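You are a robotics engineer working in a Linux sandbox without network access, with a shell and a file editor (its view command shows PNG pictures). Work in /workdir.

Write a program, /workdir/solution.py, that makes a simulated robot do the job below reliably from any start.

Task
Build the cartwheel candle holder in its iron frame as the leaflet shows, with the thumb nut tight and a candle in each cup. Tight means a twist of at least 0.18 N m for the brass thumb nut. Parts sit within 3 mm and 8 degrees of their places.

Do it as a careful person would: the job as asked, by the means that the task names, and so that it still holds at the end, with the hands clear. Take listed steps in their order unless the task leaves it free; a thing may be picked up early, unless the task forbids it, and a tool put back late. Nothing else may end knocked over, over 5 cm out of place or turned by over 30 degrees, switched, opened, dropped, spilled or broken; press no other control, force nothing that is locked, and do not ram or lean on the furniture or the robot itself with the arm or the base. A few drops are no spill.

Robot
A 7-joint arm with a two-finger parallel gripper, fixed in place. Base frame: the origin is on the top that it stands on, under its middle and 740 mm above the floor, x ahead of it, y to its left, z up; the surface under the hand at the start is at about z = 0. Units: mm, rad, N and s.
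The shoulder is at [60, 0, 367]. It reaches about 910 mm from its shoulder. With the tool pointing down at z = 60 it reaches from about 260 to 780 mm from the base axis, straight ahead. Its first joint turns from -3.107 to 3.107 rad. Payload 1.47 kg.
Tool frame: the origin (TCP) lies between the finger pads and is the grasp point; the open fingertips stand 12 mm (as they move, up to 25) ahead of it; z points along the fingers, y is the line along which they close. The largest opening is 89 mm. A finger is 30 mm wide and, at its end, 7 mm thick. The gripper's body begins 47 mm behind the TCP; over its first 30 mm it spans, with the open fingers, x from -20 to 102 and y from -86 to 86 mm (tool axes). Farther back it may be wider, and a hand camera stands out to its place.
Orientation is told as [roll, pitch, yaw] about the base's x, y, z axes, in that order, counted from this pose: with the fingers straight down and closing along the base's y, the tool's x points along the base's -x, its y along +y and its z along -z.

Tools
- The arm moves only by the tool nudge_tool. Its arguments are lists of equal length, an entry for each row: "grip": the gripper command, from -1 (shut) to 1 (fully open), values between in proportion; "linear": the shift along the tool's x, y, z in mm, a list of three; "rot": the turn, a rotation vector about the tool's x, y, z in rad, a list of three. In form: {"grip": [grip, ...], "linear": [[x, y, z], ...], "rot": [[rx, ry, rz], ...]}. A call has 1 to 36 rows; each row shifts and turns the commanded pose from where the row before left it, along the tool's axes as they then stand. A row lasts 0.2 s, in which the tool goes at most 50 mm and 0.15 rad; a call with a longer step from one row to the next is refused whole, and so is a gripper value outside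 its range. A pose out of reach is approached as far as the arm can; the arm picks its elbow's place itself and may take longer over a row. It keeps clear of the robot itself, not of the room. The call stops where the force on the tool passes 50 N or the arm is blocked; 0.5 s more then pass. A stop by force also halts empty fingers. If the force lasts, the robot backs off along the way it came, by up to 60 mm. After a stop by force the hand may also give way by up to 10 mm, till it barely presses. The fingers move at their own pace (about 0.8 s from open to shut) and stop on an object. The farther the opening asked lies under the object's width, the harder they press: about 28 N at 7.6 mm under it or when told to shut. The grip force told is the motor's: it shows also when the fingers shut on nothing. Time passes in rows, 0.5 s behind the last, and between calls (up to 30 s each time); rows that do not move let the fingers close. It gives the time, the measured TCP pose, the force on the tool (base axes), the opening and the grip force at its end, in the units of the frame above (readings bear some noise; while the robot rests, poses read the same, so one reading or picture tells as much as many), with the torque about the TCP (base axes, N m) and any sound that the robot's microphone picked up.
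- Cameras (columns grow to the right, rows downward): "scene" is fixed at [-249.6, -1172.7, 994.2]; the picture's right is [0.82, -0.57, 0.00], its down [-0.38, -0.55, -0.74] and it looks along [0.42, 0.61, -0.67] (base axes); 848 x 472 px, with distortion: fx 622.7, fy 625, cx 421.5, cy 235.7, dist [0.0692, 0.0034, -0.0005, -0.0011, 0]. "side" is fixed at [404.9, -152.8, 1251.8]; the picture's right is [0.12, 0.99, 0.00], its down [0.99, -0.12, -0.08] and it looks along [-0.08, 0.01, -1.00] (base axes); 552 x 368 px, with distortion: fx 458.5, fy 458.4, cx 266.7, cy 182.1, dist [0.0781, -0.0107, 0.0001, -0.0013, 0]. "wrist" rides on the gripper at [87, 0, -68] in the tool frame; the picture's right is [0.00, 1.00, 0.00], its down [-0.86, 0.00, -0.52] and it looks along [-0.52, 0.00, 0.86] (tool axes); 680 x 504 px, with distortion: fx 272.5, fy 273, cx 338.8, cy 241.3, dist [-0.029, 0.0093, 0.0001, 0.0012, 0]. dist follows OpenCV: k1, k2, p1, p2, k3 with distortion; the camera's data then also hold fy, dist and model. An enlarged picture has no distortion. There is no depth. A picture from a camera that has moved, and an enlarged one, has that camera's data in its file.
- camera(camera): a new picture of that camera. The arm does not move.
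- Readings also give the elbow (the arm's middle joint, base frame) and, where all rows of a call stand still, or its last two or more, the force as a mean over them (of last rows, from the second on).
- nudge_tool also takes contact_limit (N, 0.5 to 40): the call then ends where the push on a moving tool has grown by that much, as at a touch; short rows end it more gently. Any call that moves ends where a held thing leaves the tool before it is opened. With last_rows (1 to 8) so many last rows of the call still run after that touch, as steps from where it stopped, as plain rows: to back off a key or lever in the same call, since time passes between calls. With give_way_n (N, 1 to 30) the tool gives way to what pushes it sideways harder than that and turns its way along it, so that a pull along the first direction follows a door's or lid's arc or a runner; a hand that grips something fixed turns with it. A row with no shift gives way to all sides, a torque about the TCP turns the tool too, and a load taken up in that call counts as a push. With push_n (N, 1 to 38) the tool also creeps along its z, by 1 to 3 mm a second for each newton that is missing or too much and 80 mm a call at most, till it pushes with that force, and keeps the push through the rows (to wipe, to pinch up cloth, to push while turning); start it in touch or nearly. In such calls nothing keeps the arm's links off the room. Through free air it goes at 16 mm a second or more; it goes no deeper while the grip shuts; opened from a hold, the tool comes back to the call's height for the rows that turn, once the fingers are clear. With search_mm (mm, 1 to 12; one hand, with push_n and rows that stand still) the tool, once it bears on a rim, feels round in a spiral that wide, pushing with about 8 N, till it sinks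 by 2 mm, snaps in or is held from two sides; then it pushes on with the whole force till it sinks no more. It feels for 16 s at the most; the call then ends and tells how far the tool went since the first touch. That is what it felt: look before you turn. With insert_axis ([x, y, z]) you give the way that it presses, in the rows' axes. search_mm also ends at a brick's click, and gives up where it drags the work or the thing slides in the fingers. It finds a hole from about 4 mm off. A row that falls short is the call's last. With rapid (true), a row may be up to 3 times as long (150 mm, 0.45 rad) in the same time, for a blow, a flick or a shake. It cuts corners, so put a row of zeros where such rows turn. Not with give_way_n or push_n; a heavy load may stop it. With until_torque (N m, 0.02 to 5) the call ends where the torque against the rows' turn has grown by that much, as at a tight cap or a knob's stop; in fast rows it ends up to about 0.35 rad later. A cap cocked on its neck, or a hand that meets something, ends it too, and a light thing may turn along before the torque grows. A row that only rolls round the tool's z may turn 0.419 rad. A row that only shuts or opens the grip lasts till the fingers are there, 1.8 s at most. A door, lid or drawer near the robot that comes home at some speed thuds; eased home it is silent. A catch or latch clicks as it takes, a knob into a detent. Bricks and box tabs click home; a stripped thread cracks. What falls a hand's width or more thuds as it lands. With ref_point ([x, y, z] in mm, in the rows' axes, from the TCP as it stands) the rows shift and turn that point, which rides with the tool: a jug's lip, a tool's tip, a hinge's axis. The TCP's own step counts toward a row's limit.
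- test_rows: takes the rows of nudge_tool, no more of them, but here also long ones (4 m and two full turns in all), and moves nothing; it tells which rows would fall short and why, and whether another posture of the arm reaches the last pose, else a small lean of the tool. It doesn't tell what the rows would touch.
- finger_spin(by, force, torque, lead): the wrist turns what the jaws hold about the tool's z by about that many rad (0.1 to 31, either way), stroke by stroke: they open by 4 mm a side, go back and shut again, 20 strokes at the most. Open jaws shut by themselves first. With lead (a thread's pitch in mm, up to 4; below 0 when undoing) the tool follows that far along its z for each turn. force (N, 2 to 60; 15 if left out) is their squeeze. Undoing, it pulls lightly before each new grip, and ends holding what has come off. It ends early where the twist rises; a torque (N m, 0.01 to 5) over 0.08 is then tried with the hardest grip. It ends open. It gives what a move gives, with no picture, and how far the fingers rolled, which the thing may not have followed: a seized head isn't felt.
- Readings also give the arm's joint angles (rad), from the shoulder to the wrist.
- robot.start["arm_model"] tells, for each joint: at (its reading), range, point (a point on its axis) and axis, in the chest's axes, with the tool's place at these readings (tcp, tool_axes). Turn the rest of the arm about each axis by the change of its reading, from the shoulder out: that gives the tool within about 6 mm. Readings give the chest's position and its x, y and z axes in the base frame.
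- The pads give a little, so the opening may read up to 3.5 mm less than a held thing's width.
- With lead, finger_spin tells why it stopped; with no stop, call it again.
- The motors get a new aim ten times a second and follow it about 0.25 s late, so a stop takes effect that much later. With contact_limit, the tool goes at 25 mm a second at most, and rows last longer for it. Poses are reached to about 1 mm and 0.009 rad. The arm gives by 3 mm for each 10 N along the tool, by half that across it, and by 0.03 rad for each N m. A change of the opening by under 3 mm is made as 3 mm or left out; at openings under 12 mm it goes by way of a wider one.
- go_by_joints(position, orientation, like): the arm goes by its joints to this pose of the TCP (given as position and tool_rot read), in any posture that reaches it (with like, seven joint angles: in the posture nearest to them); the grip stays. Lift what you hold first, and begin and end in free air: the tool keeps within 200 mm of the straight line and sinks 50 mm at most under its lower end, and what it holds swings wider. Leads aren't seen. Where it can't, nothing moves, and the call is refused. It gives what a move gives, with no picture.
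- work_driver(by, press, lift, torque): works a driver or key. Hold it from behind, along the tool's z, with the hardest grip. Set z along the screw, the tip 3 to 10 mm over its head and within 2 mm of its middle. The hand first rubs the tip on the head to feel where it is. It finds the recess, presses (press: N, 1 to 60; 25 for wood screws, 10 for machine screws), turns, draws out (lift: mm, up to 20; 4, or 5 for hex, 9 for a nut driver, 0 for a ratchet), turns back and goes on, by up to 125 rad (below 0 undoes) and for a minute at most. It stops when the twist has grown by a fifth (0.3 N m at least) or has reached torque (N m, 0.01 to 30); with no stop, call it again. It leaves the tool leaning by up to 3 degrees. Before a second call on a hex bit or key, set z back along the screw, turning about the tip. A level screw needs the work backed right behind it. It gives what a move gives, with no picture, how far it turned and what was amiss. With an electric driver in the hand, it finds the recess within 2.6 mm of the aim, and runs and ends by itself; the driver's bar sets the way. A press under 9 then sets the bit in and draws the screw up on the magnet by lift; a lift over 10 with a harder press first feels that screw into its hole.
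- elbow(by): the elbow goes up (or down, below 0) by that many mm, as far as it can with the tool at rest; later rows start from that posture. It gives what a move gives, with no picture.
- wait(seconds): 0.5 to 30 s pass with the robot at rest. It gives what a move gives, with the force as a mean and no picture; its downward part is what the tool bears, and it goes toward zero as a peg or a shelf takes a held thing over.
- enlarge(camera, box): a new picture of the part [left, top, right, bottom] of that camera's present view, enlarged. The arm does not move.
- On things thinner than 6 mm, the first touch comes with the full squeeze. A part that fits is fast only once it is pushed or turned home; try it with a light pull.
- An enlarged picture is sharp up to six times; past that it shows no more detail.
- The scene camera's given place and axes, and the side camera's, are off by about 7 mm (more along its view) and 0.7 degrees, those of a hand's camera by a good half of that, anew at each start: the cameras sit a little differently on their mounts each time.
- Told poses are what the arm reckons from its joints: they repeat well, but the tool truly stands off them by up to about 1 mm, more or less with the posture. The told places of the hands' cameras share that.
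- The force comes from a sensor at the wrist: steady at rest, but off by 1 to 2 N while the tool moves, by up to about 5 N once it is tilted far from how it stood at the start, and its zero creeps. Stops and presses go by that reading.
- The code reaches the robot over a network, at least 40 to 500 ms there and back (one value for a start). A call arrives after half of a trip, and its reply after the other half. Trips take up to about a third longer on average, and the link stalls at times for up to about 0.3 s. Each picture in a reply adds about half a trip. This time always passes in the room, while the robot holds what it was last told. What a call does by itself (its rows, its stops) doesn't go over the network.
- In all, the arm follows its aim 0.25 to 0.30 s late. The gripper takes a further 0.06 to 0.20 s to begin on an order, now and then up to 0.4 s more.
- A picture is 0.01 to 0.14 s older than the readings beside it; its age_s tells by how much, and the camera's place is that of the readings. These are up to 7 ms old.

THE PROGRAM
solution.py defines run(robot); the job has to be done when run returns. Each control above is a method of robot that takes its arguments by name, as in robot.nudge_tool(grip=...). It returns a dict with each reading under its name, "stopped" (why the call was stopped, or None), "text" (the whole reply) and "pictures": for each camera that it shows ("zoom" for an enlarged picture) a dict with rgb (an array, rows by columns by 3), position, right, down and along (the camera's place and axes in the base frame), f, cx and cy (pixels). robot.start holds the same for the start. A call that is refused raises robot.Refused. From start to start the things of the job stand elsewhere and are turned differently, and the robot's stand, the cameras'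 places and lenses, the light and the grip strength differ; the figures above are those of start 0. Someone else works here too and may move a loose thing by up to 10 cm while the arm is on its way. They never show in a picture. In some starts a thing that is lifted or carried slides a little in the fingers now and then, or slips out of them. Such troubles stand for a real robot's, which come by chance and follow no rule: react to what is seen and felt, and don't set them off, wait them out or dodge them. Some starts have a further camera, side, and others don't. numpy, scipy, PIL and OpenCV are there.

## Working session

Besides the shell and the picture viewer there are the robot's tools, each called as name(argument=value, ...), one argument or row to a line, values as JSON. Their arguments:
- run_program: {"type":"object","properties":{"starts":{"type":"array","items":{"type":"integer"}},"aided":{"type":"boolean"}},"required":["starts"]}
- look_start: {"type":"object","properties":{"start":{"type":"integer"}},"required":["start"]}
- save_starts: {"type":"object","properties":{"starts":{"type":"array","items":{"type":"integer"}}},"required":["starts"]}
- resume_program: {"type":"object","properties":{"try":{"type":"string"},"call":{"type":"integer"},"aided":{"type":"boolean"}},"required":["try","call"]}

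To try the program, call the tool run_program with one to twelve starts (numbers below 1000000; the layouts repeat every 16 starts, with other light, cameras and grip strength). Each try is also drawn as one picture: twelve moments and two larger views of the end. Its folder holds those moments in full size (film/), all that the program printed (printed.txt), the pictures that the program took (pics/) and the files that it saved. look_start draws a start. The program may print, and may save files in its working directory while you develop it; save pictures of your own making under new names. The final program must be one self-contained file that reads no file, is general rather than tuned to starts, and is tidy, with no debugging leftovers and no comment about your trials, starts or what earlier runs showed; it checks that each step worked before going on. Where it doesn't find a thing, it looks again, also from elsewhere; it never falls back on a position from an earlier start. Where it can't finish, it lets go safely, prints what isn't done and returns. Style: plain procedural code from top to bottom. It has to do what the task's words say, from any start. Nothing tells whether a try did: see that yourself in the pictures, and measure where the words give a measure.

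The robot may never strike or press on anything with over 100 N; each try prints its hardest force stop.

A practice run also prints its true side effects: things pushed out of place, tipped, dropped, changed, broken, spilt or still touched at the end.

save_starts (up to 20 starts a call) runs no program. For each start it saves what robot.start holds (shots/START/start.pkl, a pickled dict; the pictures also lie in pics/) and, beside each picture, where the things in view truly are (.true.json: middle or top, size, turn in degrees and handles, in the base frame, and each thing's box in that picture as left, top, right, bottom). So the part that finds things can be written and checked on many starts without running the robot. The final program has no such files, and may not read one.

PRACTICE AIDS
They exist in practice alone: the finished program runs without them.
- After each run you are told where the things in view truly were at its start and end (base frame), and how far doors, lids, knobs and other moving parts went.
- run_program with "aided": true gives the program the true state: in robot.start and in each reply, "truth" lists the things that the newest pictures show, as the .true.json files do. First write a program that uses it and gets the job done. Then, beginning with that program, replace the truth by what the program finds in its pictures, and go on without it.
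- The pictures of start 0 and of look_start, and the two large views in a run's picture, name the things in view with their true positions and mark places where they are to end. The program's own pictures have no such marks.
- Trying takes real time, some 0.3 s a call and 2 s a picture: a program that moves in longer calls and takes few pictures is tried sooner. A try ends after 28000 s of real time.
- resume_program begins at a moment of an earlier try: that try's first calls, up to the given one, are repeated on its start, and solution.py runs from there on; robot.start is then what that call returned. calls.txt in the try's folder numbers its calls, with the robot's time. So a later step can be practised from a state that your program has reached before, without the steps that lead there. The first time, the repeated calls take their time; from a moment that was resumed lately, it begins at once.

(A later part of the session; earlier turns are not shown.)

```bash
cd /workdir; cat dev/src/b_arm.py dev/src/e_plan.py
```

```text
# ---------------------------------------------------------------- the arm's kinematics

def read_arm_model():
    model, chest = S.robot.start["arm_model"], np.array(S.robot.start["chest position"])
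    tool = shift(*(chest + model["tcp"]))
    tool[:3, :3] = Rotation.from_matrix(np.array(model["tool_axes"]).T).as_matrix()
    S.arm = Record(at=np.array(model["at"]), points=chest + model["point"], tool=tool,
                   axes=unit(np.array(model["axis"])), limits=np.array(model["range"]) + [0.1, -0.1])
    S.arm.limits[3, 0] = 0.68               # the elbow is never quite straight
    S.shoulder = S.arm.points[0]


def azimuth_of(point):
    return np.arctan2(point[1] - S.shoulder[1], point[0] - S.shoulder[0])


def radius_of(point):
    return norm(point[..., :2] - S.shoulder[:2])


def forward(q):
    """The tool's pose at the joint angles q, and each joint's place and axis."""
    T, points, axes = np.eye(4), [], []
    for point, axis, angle in zip(S.arm.points, S.arm.axes, q - S.arm.at):
        points.append(apply(T, point))
        axes.append(T[:3, :3] @ axis)
        step = turn(axis * angle)
        step[:3, 3] = point - step[:3, :3] @ point
        T = T @ step
    return T @ S.arm.tool, np.array(points), np.array(axes)


def too_far(T):
    return norm(apply(T, -247 * Z) - S.shoulder) > 722


def posture(T, q=None, swing=0.0):
    """Joint angles for the tool pose T, near q or else with the elbow up and swung aside; None if out of reach."""
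    low, high = S.arm.limits.T
    if too_far(T):
        return None
    if q is None:
        q = np.array([azimuth_of(apply(T, -247 * Z)) - 0.7 * swing, 0.1, swing, 1.7, 0, 1.3, 0])
        q[6] = heading(inverse(forward(q)[0]) @ T)
    q = np.clip(q, low, high)
    for _ in range(40):
        now, points, axes = forward(q)
        error = np.r_[(T - now)[:3, 3] / 300, rotvec(T @ inverse(now))]
        if norm(error) < 2e-4:
            return q
        J = np.c_[np.cross(axes, now[:3, 3] - points) / 300, axes].T
        ease = np.array([1, 1, 0.05, 1, 1, 1, 1])
        for _ in range(2):
            step = ease * (J.T @ np.linalg.solve(J * ease @ J.T + 1e-4 * np.eye(6), error))
            ease = ease * ((q + step > low) & (q + step < high) | (q > low) & (q < high))
        q = np.clip(q + step * min(1, 0.4 / np.abs(step).max(initial=1e-9)), low, high)
    return None


# ---------------------------------------------------------------- the robot's controls

def note(reply):
    """Keeps the readings of a reply."""
    S.tool = shift(*reply["position"])
    S.tool[:3, :3] = Rotation.from_euler("xyz", reply["tool_rot"]).as_matrix() @ DOWN[:3, :3]
    S.joints = np.array(reply["joint angles"])
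    S.gap, S.twist = reply["finger_gap"], reply["moment"][2]
    S.force = np.array(reply["ft_force"])  #dbg
    debug_reply(reply)  #dbg
    return reply


def rows_for(poses):
    steps = [inverse(A) @ B for A, B in zip([S.aim] + poses, poses)]
    return dict(grip=[float(np.clip(S.opening / 44.4 - 1, -1, 1))] * len(steps),
                linear=[step[:3, 3].tolist() for step in steps],
                rot=[rotvec(step).tolist() for step in steps])


def arrived(goal, slack):
    return norm((S.tool - goal)[:3, 3]) < slack and norm(rotvec(inverse(goal) @ S.tool)) < slack / 100


def follow(poses, **options):
    """Moves the tool through the poses, a row each. Returns why it stopped short, or None.

    The rows are relative, so the pose that the arm is thought to aim at is drawn towards the readings."""
    for first in range(0, len(poses), 36):
        some = poses[first:first + 36]
        stopped = note(S.robot.nudge_tool(**rows_for(some), **options))["stopped"]
        S.aim = S.tool if stopped else some[-1]
        if stopped:
            return stopped
    if arrived(S.aim, 8):
        S.aim = halfway(S.aim, S.tool)
    return None


def move(T, step=40.0, **options):
    return follow(between(S.aim, T, step, 0.14), **options)


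def roll(angle, **options):
    """Turns the tool about its own axis."""
    steps = np.linspace(0, angle, 2 + int(abs(angle) / 0.4))[1:]
    return follow([S.aim @ turn(step * Z) for step in steps], **options)


def set_opening(opening):
    S.opening = opening
    follow([S.aim])


def straighten(azimuth):
    """Takes the arm, which is high above the table, by its joints to its usual posture with the elbow up."""
    T = high_pose(azimuth)
    angles = Rotation.from_matrix((T @ DOWN)[:3, :3]).as_euler("xyz")
    try:
        reply = S.robot.go_by_joints(position=T[:3, 3].tolist(), orientation=angles.tolist(), like=posture(T).tolist())
    except S.robot.Refused:
        return
    S.aim = S.tool if note(reply)["stopped"] else T
    follow([S.aim])


# ---------------------------------------------------------------- planning free ways

def map_obstacles(ignored=None):
    """Collects points on everything that the arm has to avoid."""
    clouds = [apply(thing.pose, thing.shape.cloud) for thing in S.things if thing is not ignored]
    S.cloud = np.vstack(clouds)
    S.tree = cKDTree(S.cloud)
    tall = [points[points[:, 2] > 60][::3] for points in clouds]
    S.mast, S.tall = tall[0][radius_of(tall[0]) > 70], np.vstack([tall[0][:0], *tall[1:]])


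def lowest(T, gap):
    """The height of the hand's lowest corner."""
    boxes = hand_boxes(gap) + np.repeat([[0] * 6, [-3, 3] * 3], [4, 12], 0)
    return T[2, 3] + np.minimum(boxes[:, ::2] @ np.diag(T[2, :3]), boxes[:, 1::2] @ np.diag(T[2, :3])).sum(1).min()


def room(T, gap, load=None):
    """How far (mm, up to 30) the hand and its load, given as points, stay from the table and the obstacles."""
    boxes = hand_boxes(gap)
    middles, halves = (boxes[:, 1::2] + boxes[:, ::2]) / 2, (boxes[:, 1::2] - boxes[:, ::2]) / 2
    halves[4:] += 3
    points = apply(inverse(T), S.cloud)
    points = points[(np.abs(points - [25, 0, -135]) < [115, 115, 190]).all(1)]
    points = np.ascontiguousarray(points.T, np.float32)
    free = min((np.abs(points - middle[:, None]) - half[:, None]).max(0).min(initial=30) for middle, half in zip(middles, halves))
    free = min(free, lowest(T, gap))
    if load is not None:
        load = apply(T, load)
        free = min(free, S.tree.query(load, distance_upper_bound=33)[0].min() - 2.5, load[:, 2].min())
    return free


def arm_room(q, points):
    T, joints, _ = forward(q)
    spine = np.vstack([np.linspace(a, b, 7) for a, b in zip(joints[[1, 3, 5]], [*joints[[3, 5]], apply(T, -230 * Z)])])
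    return distance.cdist(spine, points).min(initial=1e3) - 70


def reach(T):
    """A posture for the tool pose in which the arm is clear of everything, or None."""
    for swing in (0, 0.7, -0.7, 1.4, -1.4):
        q = posture(T, swing=swing)
        if q is not None and min(arm_room(q, S.mast), arm_room(q, S.tall)) > 0:
            return q
        if q is None and radius_of(T[:, 3]) > 450:
            return None
    return None


def way_up(T, q, height, gap, load):
    """The corners of a way from T up to the height, if need be after a step aside; None if there is none."""
    for side in [(0, 0), *arc(35, n=8), *arc(80, n=8)] if height > T[2, 3] else []:
        corner = shift(*side) @ T
        top = shift(z=height - T[2, 3]) @ corner
        if room(top, gap, load) > 12 and posture(top, q) is not None:
            if all(room(P, gap, load) > 0.5 for P in between(T, corner, 15, 1) + between(corner, top, 20, 1)):
                return [corner, top]
    return None if height > T[2, 3] else [T]


def to_polar(T):
    """A pose as its azimuth round the shoulder, its radius, its height, its lean (two values) and its turn."""
    azimuth = azimuth_of(T[:, 3])
    local = turn(-azimuth * Z) @ T
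    lean = np.cross(local[:3, 2], Z)
    lean = unit(lean) * np.arccos(np.clip(-local[2, 2], -1, 1))
    return np.array([azimuth, radius_of(T[:, 3]), T[2, 3], *lean[:2], heading(turn(-lean) @ local)])


def from_polar(polar):
    azimuth, radius, z, *lean, spin = polar
    return flat(*S.shoulder[:2], z, azimuth) @ shift(radius) @ turn([*lean, 0]) @ turn((spin + PI) * Z) @ DOWN


def high_pose(azimuth, spin=0.0):
    return from_polar([azimuth, 450, 500, 0, 0, spin])


def sweep(first, last):
    """Poses from one polar pose to another, close enough for a row each."""
    steps = norm((last - first) / [36 / max(first[1], last[1]), 36, 36, 0.13, 0.13, 0.13])
    return [from_polar(polar) for polar in np.linspace(first, last, 2 + int(steps))[1:]]


def is_free(poses, q, gap, load, margin):
    """Whether the arm, starting in the posture q, can follow the poses with this much room. It avoids its mast itself."""
    if any(room(T, gap, load) < margin for T in poses[::-1]):
        return False
    for T in poses:
        q = posture(T, q)
        if q is None or arm_room(q, S.tall) < -5:
            return False
    return True


def route(goal, q, gap, load):
    """The lowest free way from the present pose to the goal with the posture q, as poses; None if there is none."""
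    direct = between(S.aim, goal, 15, 0.14)
    if len(direct) < 9 and is_free(direct, S.joints, gap, load, min(8, room(S.aim, gap, load) - 1, room(goal, gap, load) - 1)):
        return [goal]
    for height in (0, 85, 100, 120, 145, 190, 250, 320, 400):
        out = way_up(S.aim, S.joints, height, gap, load)
        back = out and way_up(goal, q, height, gap, load)
        if not back:
            continue
        first, last = to_polar(out[-1]), to_polar(back[-1])
        last[5] += 2 * PI * np.rint((first[5] - last[5] + S.joints[6] - q[6]) / (2 * PI))
        for mix in [(0.5, 0.5, 0.5), *product((0, 1), repeat=3)][:-1]:
            for least in (0, 330):
                via = first + (last - first) * np.repeat(mix, [1, 4, 1])
                via[1] = max(via[1], least)
                poses = sweep(first, via) + sweep(via, last)
                if is_free(poses, S.joints, gap, load, 12):
                    return out + out[-1:] + poses + back[::-1] + [goal]
    return None


def load_points(part, held):
    return apply(held, part.shape.cloud[::1 + len(part.shape.cloud) // 700])


def travel(goal):
    """Brings the tool to the goal, round whatever is in the way."""
    map_obstacles(S.load)
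    q = reach(goal)
    way = q is not None and route(goal, q, max(S.gap, S.opening), S.load and load_points(S.load, S.held))
    if not way:
        raise Trouble("there is no free way")
    stopped = follow([P for A, B in zip([S.aim] + way, way) for P in between(A, B, 20 if S.load else 40, 0.14)] + [goal])
    debug_travel(goal, q, way, stopped)  #dbg
    if stopped:
        raise Trouble(f"the arm was stopped on its way: {stopped}")
    if not arrived(goal, 3):
        move(goal)
    if not arrived(goal, 4.5):
        S.aim = S.tool
        raise Trouble("the arm did not get where it should")


def gets_to(goal):
    try:
        travel(goal)
    except Trouble:
        return False
    return True


def unwind():
    """Lifts the hand well above everything and gives the arm its usual posture."""
    azimuth = np.clip(azimuth_of(S.aim[:, 3]), -1, 1)
    if any(gets_to(high_pose(azimuth, spin)) for spin in (0, 1.5, -1.5, PI)):
        straighten(azimuth)


# ---------------------------------------------------------------- choosing grips and seats

# For each kind of part: its width between the fingers, how low on it they may reach, how deep it sits in its seat,
# the tilts at which it may be put down, and the height and width of its widest belt, by which it can be turned over.
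PARTS = dict(rim=Record(width=29, low=14.5, depth=22, tilts=[0], belt=None),
             hub=Record(width=56, low=8, depth=51, tilts=[0, PI / 2], belt=(13, 56)),
             spoke=Record(width=15, low=-5.5, depth=15, tilts=[0], belt=None),
             washer=Record(width=22, low=4.5, depth=25, tilts=[0, 1.2, 1.4], belt=(1.5, 56)),
             nut=Record(width=28, low=3.5, depth=12, tilts=[0, 0.87, PI / 2], belt=(12, 28)),
             cup=Record(width=28, low=18, depth=12, tilts=[0, 0.68, 2], belt=(15.6, 48)),
             candle=Record(width=22, low=52, depth=20, tilts=[0, PI / 2], belt=(50, 22)))
TIGHT = 0.18                                # N m that the nut has to take
HOVER = 7                                   # mm between a part and its seat before it goes in


def make_seats():
    """The seats, each with its pose on the thing that bears it and its height over the table."""
    def seats(kind, supports, *poses):
        return [Record(kind=kind, support=support, offset=pose, height=support.height + pose[2, 3], part=None)
                for support in supports for pose in poses]
    frame = [Record(part=things_of("frame")[0], height=0)]
    rims = seats("rim", frame, *[turn(k * 2 * PI / 3 * Z) @ shift(0.4, 0, 13) for k in range(3)])
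    cups = seats("cup", rims, shift(126, 0, 14))
    S.seats = (rims + seats("hub", frame, flat(0, 0, 13, PI / 6))
               + seats("spoke", rims, *[turn(angle * Z) @ shift(70, 0, 19) for angle in (-PI / 6, PI / 6)])
               + seats("washer", frame, shift(z=39)) + seats("nut", frame, shift(z=52))
               + cups + seats("candle", cups, shift(z=16)))


def seat_pose(seat):
    return seat.support.part.pose @ seat.offset


def ranked(options, price):
    """Yields the options by their cost, with their price added; a price of None rules an option out."""
    queue = sorted((option.cost + S.whim * S.dice.random(), n, False) for n, option in enumerate(options))
    while queue:
        cost, n, priced = heapq.heappop(queue)
        extra = None if priced else price(options[n])
        if priced:
            options[n].cost = cost
            yield options[n]
        elif extra is not None:
            heapq.heappush(queue, (cost + extra, n, True))


def effort(T, width, play, lift):
    """What it costs to grip or let go at the tool pose T, with this play for the fingers; None if it cannot be done."""
    above = shift(z=lift) @ T
    if too_far(T) or room(T, width + play) < 0.5 or room(T, width) < 0.5 or room(above, width + play) < 0.5:
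        return None
    low = reach(T)
    q = None if low is None else reach(above)
    if q is None or np.abs(q - low).max() > 0.8:
        return None
    strain = 0.7 * abs(q[2]) + 1.5 * ramp(low[3], 1.0, 0.68) + 0.3 * ramp(q[3], 2.9, 3.1) + 0.1 * abs(q[6]) + ramp(abs(q[6]), 2.3, 2.95)
    return strain + 2 * ramp(room(shift(z=4) @ T, width + play), 5, 0)


def grips(part):
    """The ways to grip the part: the tool's pose, the width, the play of the open fingers and how the part is then held.

    A far spoke may be taken askew: the fingers turn it as they close."""
    sizes, options = PARTS[part.kind], []
    turns = [(0, turn(a * Z), 0) for a in np.linspace(0, PI, 3 if part.kind == "hub" else 12, endpoint=False)]
    places = dict(rim=[(3 * abs(a), turn(a * Z) @ flat(125.5, 0, 0, PI / 2), 0) for a in np.linspace(-0.6, 0.6, 9)],
                  spoke=[(abs(x) / 25 + 5 * abs(skew), shift(x), skew)
                         for x in (0, -14, 14, -26, 26) for skew in (0, -0.4, 0.4, -0.8, 0.8)])
    holds = [(0, lean, sizes.low + 10 * np.cos(lean) + 15.5 * abs(np.sin(lean)), sizes.width) for lean in np.linspace(-1.2, 1.2, 25)]
    if sizes.belt and part.tumbled and part.pose[2, 2] < 0.95:
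        holds = holds * (part.kind != "nut") + [(1, lean, *sizes.belt) for lean in np.linspace(-3, 3, 31)]
    for (cost, place, skew), flip, (extra, lean, height, width) in product(places.get(part.kind, turns), (0, PI), holds):
        gripped = part.pose @ place @ turn(skew * Z) @ inverse(place)
        T = gripped @ place @ flat(0, 0, height, flip) @ turn(lean * Y) @ DOWN @ shift(z=10 - fingertip(width))
        rise, slant = max(0, 1.5 - lowest(T, width)), np.arccos(np.clip(-T[2, 2], -1, 1))
        if slant < (1.1 if part.tumbled else 0.9) and rise < 12 and rise * np.cos(slant) < 7.5:
            T, awkward = shift(z=rise) @ T, cost + extra + 2 * abs(lean) + 2 * slant + 8 * abs(T[2, 1])
            options += [Record(cost=awkward + tight, tool=T, width=width, play=play + 45 * abs(skew), held=inverse(T) @ gripped)
                        for tight, play in ((0, 18), (1, 9))]
    return options


def choose_seat(part, held, width):
    """The best free seat for the part, held like this, with the turn that it is given there; None if none will do."""
    sizes, period = PARTS[part.kind], S.kinds[part.kind].period or PI / 12
    if width != sizes.width or held[2, 2] > (-0.99 if part.kind == "nut" else -0.6):
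        return None
    options = [Record(cost=radius_of(seat_pose(seat)[:, 3]) / 1000, seat=seat, spin=turn(angle * Z))
               for seat in S.seats if seat.kind == part.kind and seat.part is None and seat.support.part
               for angle in np.arange(0, 2 * PI - 0.01, period)]

    def price(option):
        return effort(seat_pose(option.seat) @ option.spin @ inverse(held), width, 8, sizes.depth + HOVER)
    return next(ranked(options, price), None)


def choose_rest(part, held, width):
    """The most upright pose in which the part, held like this, can be let go on the table, and its cost; or None."""
    along = inverse(held)[:3, 2]
    for rank, tilt in enumerate(PARTS[part.kind].tilts):
        pose = turn(tilt * Y) @ turn(-np.arctan2(along[1], along[0]) * Z)
        pose = shift(*-apply(pose, part.shape.middle)[:2], -apply(pose, part.shape.cloud)[:, 2].min()) @ pose
        drop = max(0, 1.5 - lowest(pose @ inverse(held), width))
        if drop < 8:
            return Record(cost=7 + 3 * rank + drop / 4, pose=shift(z=drop) @ pose)
    return None


def choose_spot(part, held, width):
    """A pose on the bare table, within easy reach, in which the held part can be put down; None if there is none."""
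    rest, spots = choose_rest(part, held, width), S.bare[S.tree.query(level(S.bare, 10))[0] > part.shape.radius + 50]
    costs = np.abs(radius_of(spots) - 450) / 50 + norm(spots - S.tool[:2, 3]) / 200
    options = [Record(cost=costs[n], pose=flat(*spots[n], 0, yaw) @ rest.pose)
               for n in np.argsort(costs)[:60:6] for yaw in np.arange(0, 2 * PI, PI / 6) if rest]
    return next(ranked(options, lambda option: effort(option.pose @ inverse(held), width, 18, 45)), None)


def choose_grip(part, loyalty=0.0):
    """The best grip, if possible one that serves to seat the part. Loyalty favours the turn that the hand has now."""
    map_obstacles(part)
    options, sequels = grips(part), {}
    for option in options:
        option.cost += loyalty * norm(rotvec(inverse(S.aim) @ option.tool))

    def price(option):
        picking = effort(option.tool, option.width, option.play, 45)
        if picking is None:
            return None
        key = (inverse(option.held)[slice(0, 3) if S.kinds[part.kind].period else 2].round(1) + 0.0).tobytes(), option.width
        if key not in sequels:
            sequels[key] = choose_seat(part, option.held, option.width) or choose_rest(part, option.held, option.width)
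        return sequels[key] and picking + sequels[key].cost
    return next(ranked(options, price), None)


def choose_part(name):
    """A loose part of this kind that the hand can get at, or else another loose part that is in the way of one."""
    parts = sorted(loose(name), key=lambda part: (not part.tumbled, -radius_of(centre_of(part))))
    first = S.failures // 3 % len(parts)
    for part in parts[first:] + parts[:first]:
        if choose_grip(part):
            return part
    for part, other in product(parts, [other for kind in PARTS for other in loose(kind)]):
        if 0 < norm(centre_of(other) - centre_of(part)) < 200:
            forget(other)
            helps = choose_grip(part)
            S.things.append(other)
            if helps and choose_grip(other):
                return other
    raise Trouble(f"the hand cannot get at a {name}")
```

```bash
cd /workdir; cat dev/src/f_work.py
```

```text
# ---------------------------------------------------------------- looking round

def look_from_above(point, reach, yaws, slant=0.0):
    """A picture of the point and what is around it, from the first of these sides that the hand can get to."""
    if any(gets_to(pose_to_see(point, reach, yaw, slant)) for yaw in yaws):
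        return [photograph(point, 0.55 * reach)]
    return []


def look_from_two_sides(point):
    sides = azimuth_of(point) + np.array([[1.2, 2, 0.4], [-1.2, -2, -0.4]])
    return [view for yaws in sides for view in look_from_above(point, 480, yaws, 0.1)]


def look_around(point, radius):
    """Three close pictures of the point, from sides that lie well apart and from which little hides it."""
    marks = np.vstack([level(point[:2] + arc(min(radius, 30), n=8), z) for z in (12, 25, 45)])
    options, views = [], []
    for slant, yaw in product((-0.35, 0.1, 0.45, 0.75), np.arange(0, 2 * PI, PI / 6)):
        T = pose_to_see(point, 240 + radius, yaw, slant)
        eye = (T @ S.mount)[:3, 3]
        hidden = np.any([behind(thing.shape, thing.pose, eye, marks) for thing in S.things], 0).mean()
        options.append(Record(tool=T, side=unit(eye - point), apart=0.7, cost=2 * hidden + 0.3 * abs(slant - 0.3)))
    while options and len(views) < 3:
        options.sort(key=lambda option: option.apart - option.cost - 0.08 * norm(rotvec(inverse(S.aim) @ option.tool)))
        best = options.pop()
        if gets_to(best.tool):
            views.append(photograph(point, radius + 50))
            for option in options:
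                option.apart = min(option.apart, norm(option.side - best.side))
    return views


def survey(offset=0.0):
    """Pictures of the whole table, taken from well above everything."""
    views = []
    for azimuth in np.radians(np.arange(-85, 126, 30)) + offset:
        views += look_from_above(apply(flat(*S.shoulder[:2], 0, azimuth), 490 * X), 590, [azimuth + PI / 2, azimuth + 1])
    return views


def look_at_frame():
    middle = things_of("frame")[0].pose[:3, 3] + 20 * Z
    sides = azimuth_of(middle) + np.array([2.2, 0.8, -0.8, -2.2])
    return [view for yaw in sides for view in look_from_above(middle, 340, [yaw, yaw + 0.3, yaw - 0.3], 0.2)]


def learn_table():
    """Finds everything on the table. The frame, seen from several sides, tells how the camera sits on the hand."""
    move(shift(z=max(0, 450 - S.aim[2, 3])) @ S.aim)
    straighten(0)
    for offset in (0, 0.25, -0.2):
        views = survey(offset)
        read_white(views)
        find("frame", views, S.shoulder, 880)
        if things_of("frame"):
            break
    else:
        raise Trouble("the iron frame is not to be seen")
    frame, leaflet = things_of("frame")[0], find_leaflet(views)
    S.things.append(leaflet)
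    close = look_at_frame()
    fit(frame, close, [6, 6, 0, 0, 0, 0.03], mount_spread=[3, 3, 6, 0.007, 0.007, 0.007])
    fit(frame, close, [2, 2, 0, 0, 0, 0.01], mount_spread=[2, 2, 4, 0.005, 0.005, 0.005])
    fit(frame, close + views, [1, 1, 0, 0, 0, 0.005], mount_spread=[2, 2, 2, 0.005, 0.005, 0.005])
    fit(leaflet, views, [6, 6, 0, 0, 0, 0.02])
    for name in S.kinds:
        find(name, views, S.shoulder, 880)
    cells = grid(S.shoulder, 640, 10)
    table = plan_view(views, [likeness("table", view.tones).astype(np.float32) for view in views], cells, 0)
    S.bare = cells[cv2.blur(table, (15, 15)) > 0.9]
    debug_things(views)  #dbg


def loose(name):
    return [thing for thing in things_of(name) if thing.seat is None and thing is not S.load]


def lose(thing, place):
    forget(thing)
    S.last_seen[thing.kind] = place


def missing(name):
    return len(things_of(name)) < S.kinds[name].count


def review(views):
    """Brings the loose things in these views up to date. What has left its place is looked for nearby."""
    for name in list(S.kinds)[1:]:
        for thing in loose(name):
            steep = [view for view in views if steepness(thing, view) > 0.6]
            seen = any(visible_share(thing, view) > 0.8 for view in steep)
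            if seen and refit(thing, steep, 2.5) < (0.3 if thing.tumbled else 0.45):
                debug_say("gone", thing.kind, centre_of(thing), thing.score)  #dbg
                lose(thing, centre_of(thing))
                if not thing.tumbled:
                    find(name, views, S.last_seen[name], 180)


def examine(name, spot):
    """Looks closely, from three sides, at what may be a thing of this kind. Adds it, however it lies, if it is one."""
    views = look_around(spot, S.kinds[name].shape.radius)
    if len(views) < 2:
        return
    thing = make_out(name, views, spot)
    debug_say("examined", name, centre_of(thing), "axis", thing.pose[:3, 2], thing.score, thing.share)  #dbg
    if thing.score > 0.4 and thing.share > 0.4:
        S.things.append(thing)
        debug_fit("examined", thing, views)  #dbg
        for seat in S.seats:
            if seat.kind == name != "nut" and seat.part is None and sits_in(thing, seat, 2.5):
                take_seat(thing, seat)


def search(name):
    """Looks for missing things of a kind: round where one was seen last, then all over the table."""
    spot = S.last_seen.get(name, S.shoulder) * [1, 1, 0]
    for near in (True, False) if name in S.last_seen else (False,):
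        views = look_from_two_sides(spot) if near else survey(S.dice.uniform(-0.25, 0.25))
        if not views:
            continue
        review(views)
        masks = [blind(view, make_thing(name, None)) for view in views]
        for pose in candidates(name, views, masks, *((spot, 330) if near else (S.shoulder, 880)))[:3]:
            if missing(name):
                examine(name, apply(pose, S.kinds[name].shape.middle))
        if not missing(name):
            return


# ---------------------------------------------------------------- picking up

def outline_of(thing):
    return apply(thing.pose, thing.shape.cloud[::20])


def hover_over(part, height, loyalty):
    """Brings the open hand over the part and returns the grip that it is set for."""
    grip = choose_grip(part, loyalty)
    if grip is None:
        raise Trouble(f"the hand cannot get at the {part.kind}")
    debug_say("grip", part.kind, centre_of(part), "cost", grip.cost, "play", grip.play, to_polar(grip.tool)[3:])  #dbg
    S.opening = min(88.8, grip.width + grip.play)
    poses = [shift(z=up) @ grip.tool for up in np.linspace(height, 45, 4)]
    travel(next((T for T in poses if reach(T) is not None), poses[-1]))
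    return grip


def pick(part):
    """Looks at the part twice on the way down, grips it and lifts it clear. Returns False if the stud holds it back."""
    hover_over(part, 105, 0)
    views = [photograph(centre_of(part), 170)]
    debug_fit("far0", part, views)  #dbg
    review(views)
    if not any(part is thing for thing in S.things):
        raise Trouble(f"the {part.kind} is no longer where it was")
    debug_fit("far", part, views)  #dbg
    grip, planned = hover_over(part, 45, 1.0), part.pose
    views.append(photograph(outline_of(part), 12))
    refit(part, views[1:], 2)
    if merit(part) < (0.12 if part.tumbled else 0.3):
        debug_say("near", part.score, part.share)  #dbg
        lose(part, centre_of(part))
        raise Trouble(f"the {part.kind} is no longer where it was")
    if part.kind == "cup" and not part.tumbled:
        forget(part)
        rival = settle("cup", part.pose, views)
        refit(part, views, 1)
        debug_say("rival", rival.score, rival.share, rival.pose[:3, 2], "is", part.score, part.share, part.pose[:3, 2])  #dbg
        if rival.pose[:3, 2] @ part.pose[:3, 2] < 0.95 and merit(rival) > merit(part):
            S.things.append(rival)
            raise Trouble("the cup lies otherwise than it seemed")
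        S.things.append(part)
        refit(part, views[1:], 1)
    debug_fit("near", part, views[1:])  #dbg
    tool = part.pose @ inverse(planned) @ grip.tool
    move(shift(z=40) @ tool)
    if move(tool, 5, contact_limit=7) and S.tool[2, 3] > tool[2, 3] + 2:
        raise Trouble(f"the hand met something on its way down to the {part.kind}")
    held = inverse(S.tool) @ tool @ grip.held
    held[1, 3] = grip.held[1, 3]
    set_opening(max(0, grip.width - 10))
    debug_say("gap", S.gap, "off", (S.tool - tool)[:3, 3], "share", part.share)  #dbg
    if not -4.5 < S.gap - grip.width < 3:
        lose(part, centre_of(part))
        raise Trouble(f"the fingers did not close well on the {part.kind}")
    S.load, S.held, S.width = part, held, grip.width
    rise = 30 if part.kind == "candle" else np.clip(part.pose[2, 3] + 15, 20, 55)
    if not move(shift(z=rise) @ S.aim, 5, contact_limit=12):
        return True
    if part.kind == "nut" and holding() and norm((part.pose - things_of("frame")[0].pose)[:2, 3]) < 4:
        return False
    S.load = None
    lose(part, centre_of(part))
    raise Trouble(f"the {part.kind} did not come up with the hand")


def holding():
    return S.load is not None and S.gap > S.width - 6.5


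def look_at_load(views):
    """Finds how the part sits between the fingers."""
    part = S.load
    part.pose = views[0].tool @ S.held
    pinch = views[0].tool @ shift(z=fingertip(S.gap) - 10)
    for doubt in (2, 5):
        fit(part, views, [doubt, 0.4, doubt, 0.006, doubt / 40, 0.006], about=pinch)
        share = fit(part, views, [0.6, 0.3, 0.6, 0.006, 0.015, 0.006], about=pinch)
        if share > 0.55:
            break
    debug_held(views, pinch, share)  #dbg
    S.held = inverse(views[0].tool) @ part.pose
    return share


# ---------------------------------------------------------------- putting in

def levelled(pose, z):
    return flat(*pose[:2, 3], z, heading(pose))


def place_frame(pose, before):
    """Sets the frame at this pose, and with it the parts that were seated in it at the pose before."""
    things_of("frame")[0].pose = pose
    for seat in S.seats:
        if seat.part:
            seat.part.pose = pose @ levelled(inverse(before) @ seat.part.pose, seat.height)


def locate_frame(views, doubt=1.5):
    """Finds the frame's exact place anew and returns the share of its edges that are seen."""
    frame = things_of("frame")[0]
    place_frame(levelled(frame.pose, 0), frame.pose)
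    before, riders = frame.pose, [thing for thing in S.things if thing.seat and thing.kind in ("rim", "hub")]
    poses = [rider.pose for rider in riders]
    share = fit(frame, views, [doubt, doubt, 0.6, 0.002, 0.002, doubt / 250], riders=riders)
    for rider, pose in zip(riders, poses):
        rider.pose = pose
    place_frame(frame.pose, before)
    debug_say("frame", share, (frame.pose - before)[:3, 3], 1000 * rotvec(frame.pose @ inverse(before)))  #dbg
    return share


def find_frame_again():
    """Looks at the frame from above and tries all places round the one where it stood."""
    frame, tries = things_of("frame")[0], []
    before = frame.pose
    views = look_from_two_sides(before[:3, 3])
    for cell in sorted(grid(before[:2, 3], 105, 35).reshape(-1, 2), key=lambda cell: norm(cell - before[:2, 3])):
        place_frame(flat(*cell, 0, heading(before)), frame.pose)
        tries.append(([locate_frame(views, doubt) for doubt in (15, 5, 1.5)][-1], frame.pose))
        if tries[-1][0] > 0.7:
            break
    share, pose = max(tries, key=lambda tried: tried[0])
    place_frame(pose if share > 0.4 else before, frame.pose)
    S.frame_astray = False


def place_in(seat, pose):
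    """The pose that a part has in this seat, turned as near to the given pose as the seat allows."""
    place, period = levelled(seat_pose(seat), seat.height), S.kinds[seat.kind].period
    angle = heading(inverse(place) @ pose)
    return place @ turn((angle - (wrap(angle, period) if period else 0)) * Z)


def aim_at(seat):
    """Looks at the held part and its seat, and returns the tool pose that has it seated."""
    part = S.load
    part.pose = S.tool @ S.held
    goal = Record(shape=part.shape, pose=seat_pose(seat))
    views = [photograph(centre_of(part), 400)]
    if part.kind != "rim":
        views.append(photograph(np.vstack([outline_of(part), outline_of(goal)]), 10))
    if look_at_load(views[::-1]) < 0.3:
        raise Trouble(f"the {part.kind} is not between the fingers as it was")
    S.frame_astray = locate_frame(views) < 0.35
    if S.frame_astray:
        raise Trouble("the frame is no longer where it was")
    support = seat.support.part
    if support.seat:
        before = support.pose  #dbg
        fit(support, views, [0.5, 0.5, 0.3, 0.003, 0.003, 0.004 * bool(S.kinds[support.kind].period)])
        debug_say("support", (support.pose - before)[:3, 3], 1000 * rotvec(support.pose @ inverse(before)))  #dbg
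    debug_fit("hover", part, views)  #dbg
    return place_in(seat, part.pose) @ inverse(S.held)


def push_home(goal):
    """Lowers the held part into its seat. Where it catches, it is tried a little aside and at last felt in."""
    for aside in [(0, 0), *arc(1.0, n=4)]:
        aim = goal @ S.held @ shift(*aside) @ inverse(S.held)
        if any(aside):
            move(shift(z=S.tool[2, 3] + 4 - aim[2, 3]) @ aim)
        move(shift(z=-2) @ aim, 2, contact_limit=4)
        debug_say("down", aside, (S.tool - goal)[:3, 3], S.force)  #dbg
        if S.tool[2, 3] < goal[2, 3] + 3 or not holding():
            break
    else:
        move(shift(z=S.tool[2, 3] + 1 - goal[2, 3]) @ goal)
        follow([S.aim] * 3, push_n=8, search_mm=3, insert_axis=(-S.tool[2, :3]).tolist())
        S.aim = S.tool
        debug_say("felt", (S.tool - goal)[:3, 3], S.force)  #dbg
    if S.tool[2, 3] > goal[2, 3] + 5 or not holding():
        return False
    move(shift(z=-5) @ S.aim, 1.5, contact_limit=8)
    debug_offset(goal)  #dbg
    seated = goal @ S.held
    S.load.pose = S.tool @ S.held
    look_at_load([photograph(outline_of(S.load), 10)])
    debug_say("rest", (S.load.pose - seated)[:3, 3], 1000 * rotvec(S.load.pose @ inverse(seated)))  #dbg
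    return (centre_of(S.load) - apply(seated, S.load.shape.middle))[2] < 3.5


def start_nut(goal):
    """Sets the nut on the stud and turns it till a light pull shows that the thread has caught."""
    debug_state("screw")  #dbg
    for aside in [(0, 0), *arc(1.2, n=4)]:
        move(shift(*aside, 16) @ goal)
        move(shift(*aside, 6) @ goal, 1.5, contact_limit=3)
        debug_say("down", aside, (S.tool - goal)[:3, 3], S.force)  #dbg
        if not holding():
            return False
        roll(1.2)
        if move(shift(z=5) @ S.aim, 1, contact_limit=4):
            return True
    return False


def tighten_nut():
    """Turns the nut down in strokes and returns the twist that it took at the end, with the hand at rest."""
    x, y, _ = (S.tool @ S.held)[:3, 3]
    start = flat(x, y, 57 + fingertip(S.gap), heading(S.tool @ DOWN) + S.joints[6] + 1.7) @ DOWN
    twist = 0
    for stroke in range(24):
        set_opening(38)
        roll(-2 - wrap(heading(inverse(start) @ S.aim) - 2))
        move(start)
        idle = S.twist
        set_opening(0)
        if not holding():
            break
        if roll(3.4, until_torque=0.17):
            for _ in range(14):
                roll(0.06)
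                twist = max(twist, S.twist - idle)
                debug_say("twist", stroke, S.twist - idle, (S.tool - start)[:3, 3], S.force)  #dbg
                if twist > TIGHT + 0.05:
                    break
        if twist > TIGHT + 0.015:
            break
    return twist


def let_go(play, height):
    """Opens the fingers and draws the hand up."""
    S.load = None
    set_opening(min(88.8, S.width + play))
    move(shift(z=15) @ S.aim, 8)
    move(shift(z=height - 15) @ S.aim, 25)


def sits_in(part, seat, slack):
    goal = place_in(seat, part.pose)
    off, tilt = centre_of(part) - apply(goal, part.shape.middle), norm(rotvec(inverse(goal) @ part.pose))
    return norm(off * [1, 1, 0.75]) < slack and tilt < 0.1


def is_seated(part, seat, views):
    """Fits the part to the views and tells whether it is in the seat."""
    share = fit(part, views, [1.5, 1.5, 1.2, 0.03, 0.03, 0.02 * bool(S.kinds[part.kind].period)])
    goal = place_in(seat, part.pose)  #dbg
    debug_say("seated?", share, presence(part, views), centre_of(part) - apply(goal, part.shape.middle), norm(rotvec(inverse(goal) @ part.pose)))  #dbg
    debug_fit("seated", part, views)  #dbg
    return share > 0.4 and sits_in(part, seat, 3)


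def take_seat(part, seat):
    part.seat, seat.part = seat, part
    part.pose = halfway(place_in(seat, part.pose), part.pose)


def put_in(choice):
    """Carries the held part to the chosen seat and puts it in."""
    part, seat = S.load, choice.seat
    lift = shift(z=PARTS[part.kind].depth + HOVER)
    travel(lift @ seat_pose(seat) @ choice.spin @ inverse(S.held))
    for _ in range(4):
        if not holding():
            raise Trouble(f"the {part.kind} slipped out of the fingers")
        goal = aim_at(seat)
        astray = norm((lift @ goal - S.aim)[:3, 3]) + 100 * norm(rotvec(inverse(goal) @ S.aim))
        move(lift @ goal)
        debug_say("astray", astray, "left", (S.tool - lift @ goal)[:3, 3], 1000 * rotvec(S.tool @ inverse(goal)))  #dbg
        if astray > 8:
            continue
        if start_nut(goal) if part.kind == "nut" else push_home(goal):
            break
        move(lift @ goal, 8)
    else:
        raise Trouble(f"the {part.kind} does not go into its seat")


def leave_in(seat):
    """Tightens the held part if it is the nut, lets go of it and checks that it sits in the seat."""
    part = S.load
    part.pose = place_in(seat, S.tool @ S.held)
    twist = tighten_nut() if part.kind == "nut" else 0
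    let_go(9, 65)
    views = [photograph(outline_of(part), 40)]
    locate_frame(views)
    seated = is_seated(part, seat, views)
    if part.kind == "nut":
        print(f"The nut took a twist of {twist:.2f} N m.")
        seated = twist > TIGHT and (seated or part.pose[2, 3] < seat.height + 4)
    if not seated:
        lose(part, centre_of(part))
        raise Trouble(f"the {part.kind} does not sit right")
    take_seat(part, seat)


def put_aside():
    """Puts the held part down on the table, where it can be gripped better. If it may tip, it is looked for anew."""
    part = S.load
    map_obstacles(part)
    spot = choose_spot(part, S.held, S.width)
    if spot is None:
        raise Trouble(f"there is no room to put the {part.kind} down")
    debug_say("aside", part.kind, spot.pose[:3, 3], "axis", spot.pose[:3, 2], "slant", np.arccos(-(spot.pose @ inverse(S.held))[2, 2].clip(-1, 1)))  #dbg
    travel(shift(z=25) @ spot.pose @ inverse(S.held))
    move(shift(z=-30) @ S.aim, 2, contact_limit=3)
    part.pose = spot.pose
    let_go(18, 65)
    if part.tumbled or S.failures:
        lose(part, centre_of(part))


# ---------------------------------------------------------------- the job

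def inspect():
    """Looks the wheel over. A seat whose part has left it counts as empty again."""
    views = look_around(things_of("frame")[0].pose[:3, 3] + 40 * Z, 160)
    if len(views) < 2 or locate_frame(views) < 0.35:
        S.frame_astray = len(views) > 1
        return
    for seat in S.seats[::-1]:
        part = seat.part
        if part is None or part.kind == "nut" or max(visible_share(part, view) for view in views) < 0.35:
            continue
        pose, there = part.pose, presence(part, views) > 0.45
        if is_seated(part, seat, views):
            take_seat(part, seat)
            continue
        part.pose, seat.part = pose, None
        lose(part, centre_of(part))
        if there:
            examine(part.kind, centre_of(part))
        if there and missing(part.kind):
            S.things.append(part)
            seat.part = part
    S.troubled = False


def next_step(name):
    """Brings one part of this kind a step nearer to its seat."""
    fresh = S.load is None
    if S.failures % 4 == 3 or fresh and (S.failures > 1 or abs(S.joints[2]) > 1.25 or abs(S.joints[4]) > 1.8):
        unwind()
    if S.frame_astray:
        find_frame_again()
    if fresh and missing(name):
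        search(name)
        if missing(name) and not loose(name):
            S.failures += 3
            raise Trouble(f"a {name} is not to be seen")
    if fresh and loose(name) and not pick(choose_part(name)):
        leave_in(next(seat for seat in S.seats if seat.kind == "nut"))
    if S.load is None:
        return
    map_obstacles(S.load)
    choice = S.load.kind == name and (fresh or S.failures % 2 == 0) and choose_seat(S.load, S.held, S.width)
    if choice:
        put_in(choice)
        leave_in(choice.seat)
    else:
        put_aside()


def recover():
    """Gets the hand clear after a step that did not work."""
    S.troubled = True
    if S.load is not None and not holding():
        lose(S.load, S.tool[:3, 3])
        S.load = None
    if S.load is None and S.gap > S.opening + 2:
        set_opening(min(88.8, S.gap + 10))
    move(shift(z=np.clip(110 - S.aim[2, 3], 0, 50)) @ S.aim, 10)


def empty_seats():
    return [seat.kind for seat in S.seats if seat.part is None]


def build():
    """Fills the seats in the leaflet's order. The more often a step fails, the more freely it chooses its ways.

    The wheel is looked over at the end and, if there was trouble, before the washer locks the spokes in."""
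    for _ in range(100):
        empty = empty_seats()
        if not empty or S.failures > 14:
            return
        debug_state(empty[0])  #dbg
        S.whim = 0.4 * max(0, S.failures - 1)
        try:
            next_step(empty[0])
        except (Trouble, S.robot.Refused) as trouble:
            print(f"Trying again, because {trouble}.")
            recover()
        left = empty_seats()
        S.failures = 0 if len(left) < len(empty) else S.failures + 1
        doubtful = S.troubled and (S.failures % 5 == 4 or not S.failures and left[:1] == ["washer"])
        if S.load is None and (doubtful or not left):
            inspect()


def stop_safely():
    """Puts down whatever the hand still holds and takes the hand up."""
    try:
        if holding():
            put_aside()
    except Trouble:
        move(shift(z=-S.aim[2, 3]) @ S.aim, 5, contact_limit=3)
        let_go(18, 65)
    S.load = None
    if S.aim[2, 3] < 250:
        unwind()


def run(robot):
    S.robot, S.dice, S.load, S.last_seen = robot, np.random.default_rng(0), None, {}
    S.whim, S.failures, S.troubled, S.frame_astray = 0, 0, False, False
    note(robot.start)
    S.aim, S.opening = S.tool, 88.8
    read_arm_model()
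    read_camera_model()
    read_kit()
    try:
        learn_table()
    except Trouble as trouble:
        print(f"Nothing is built, because {trouble}.")
        return
    make_seats()
    build()
    stop_safely()
    left = empty_seats()
    if left:
        print("Not done:", ", ".join(f"{left.count(name)} x {name}" for name in PARTS if name in left), "still to be fitted.")
    else:
        print("The candle holder is built, with the nut tight and a candle in each cup.")
```

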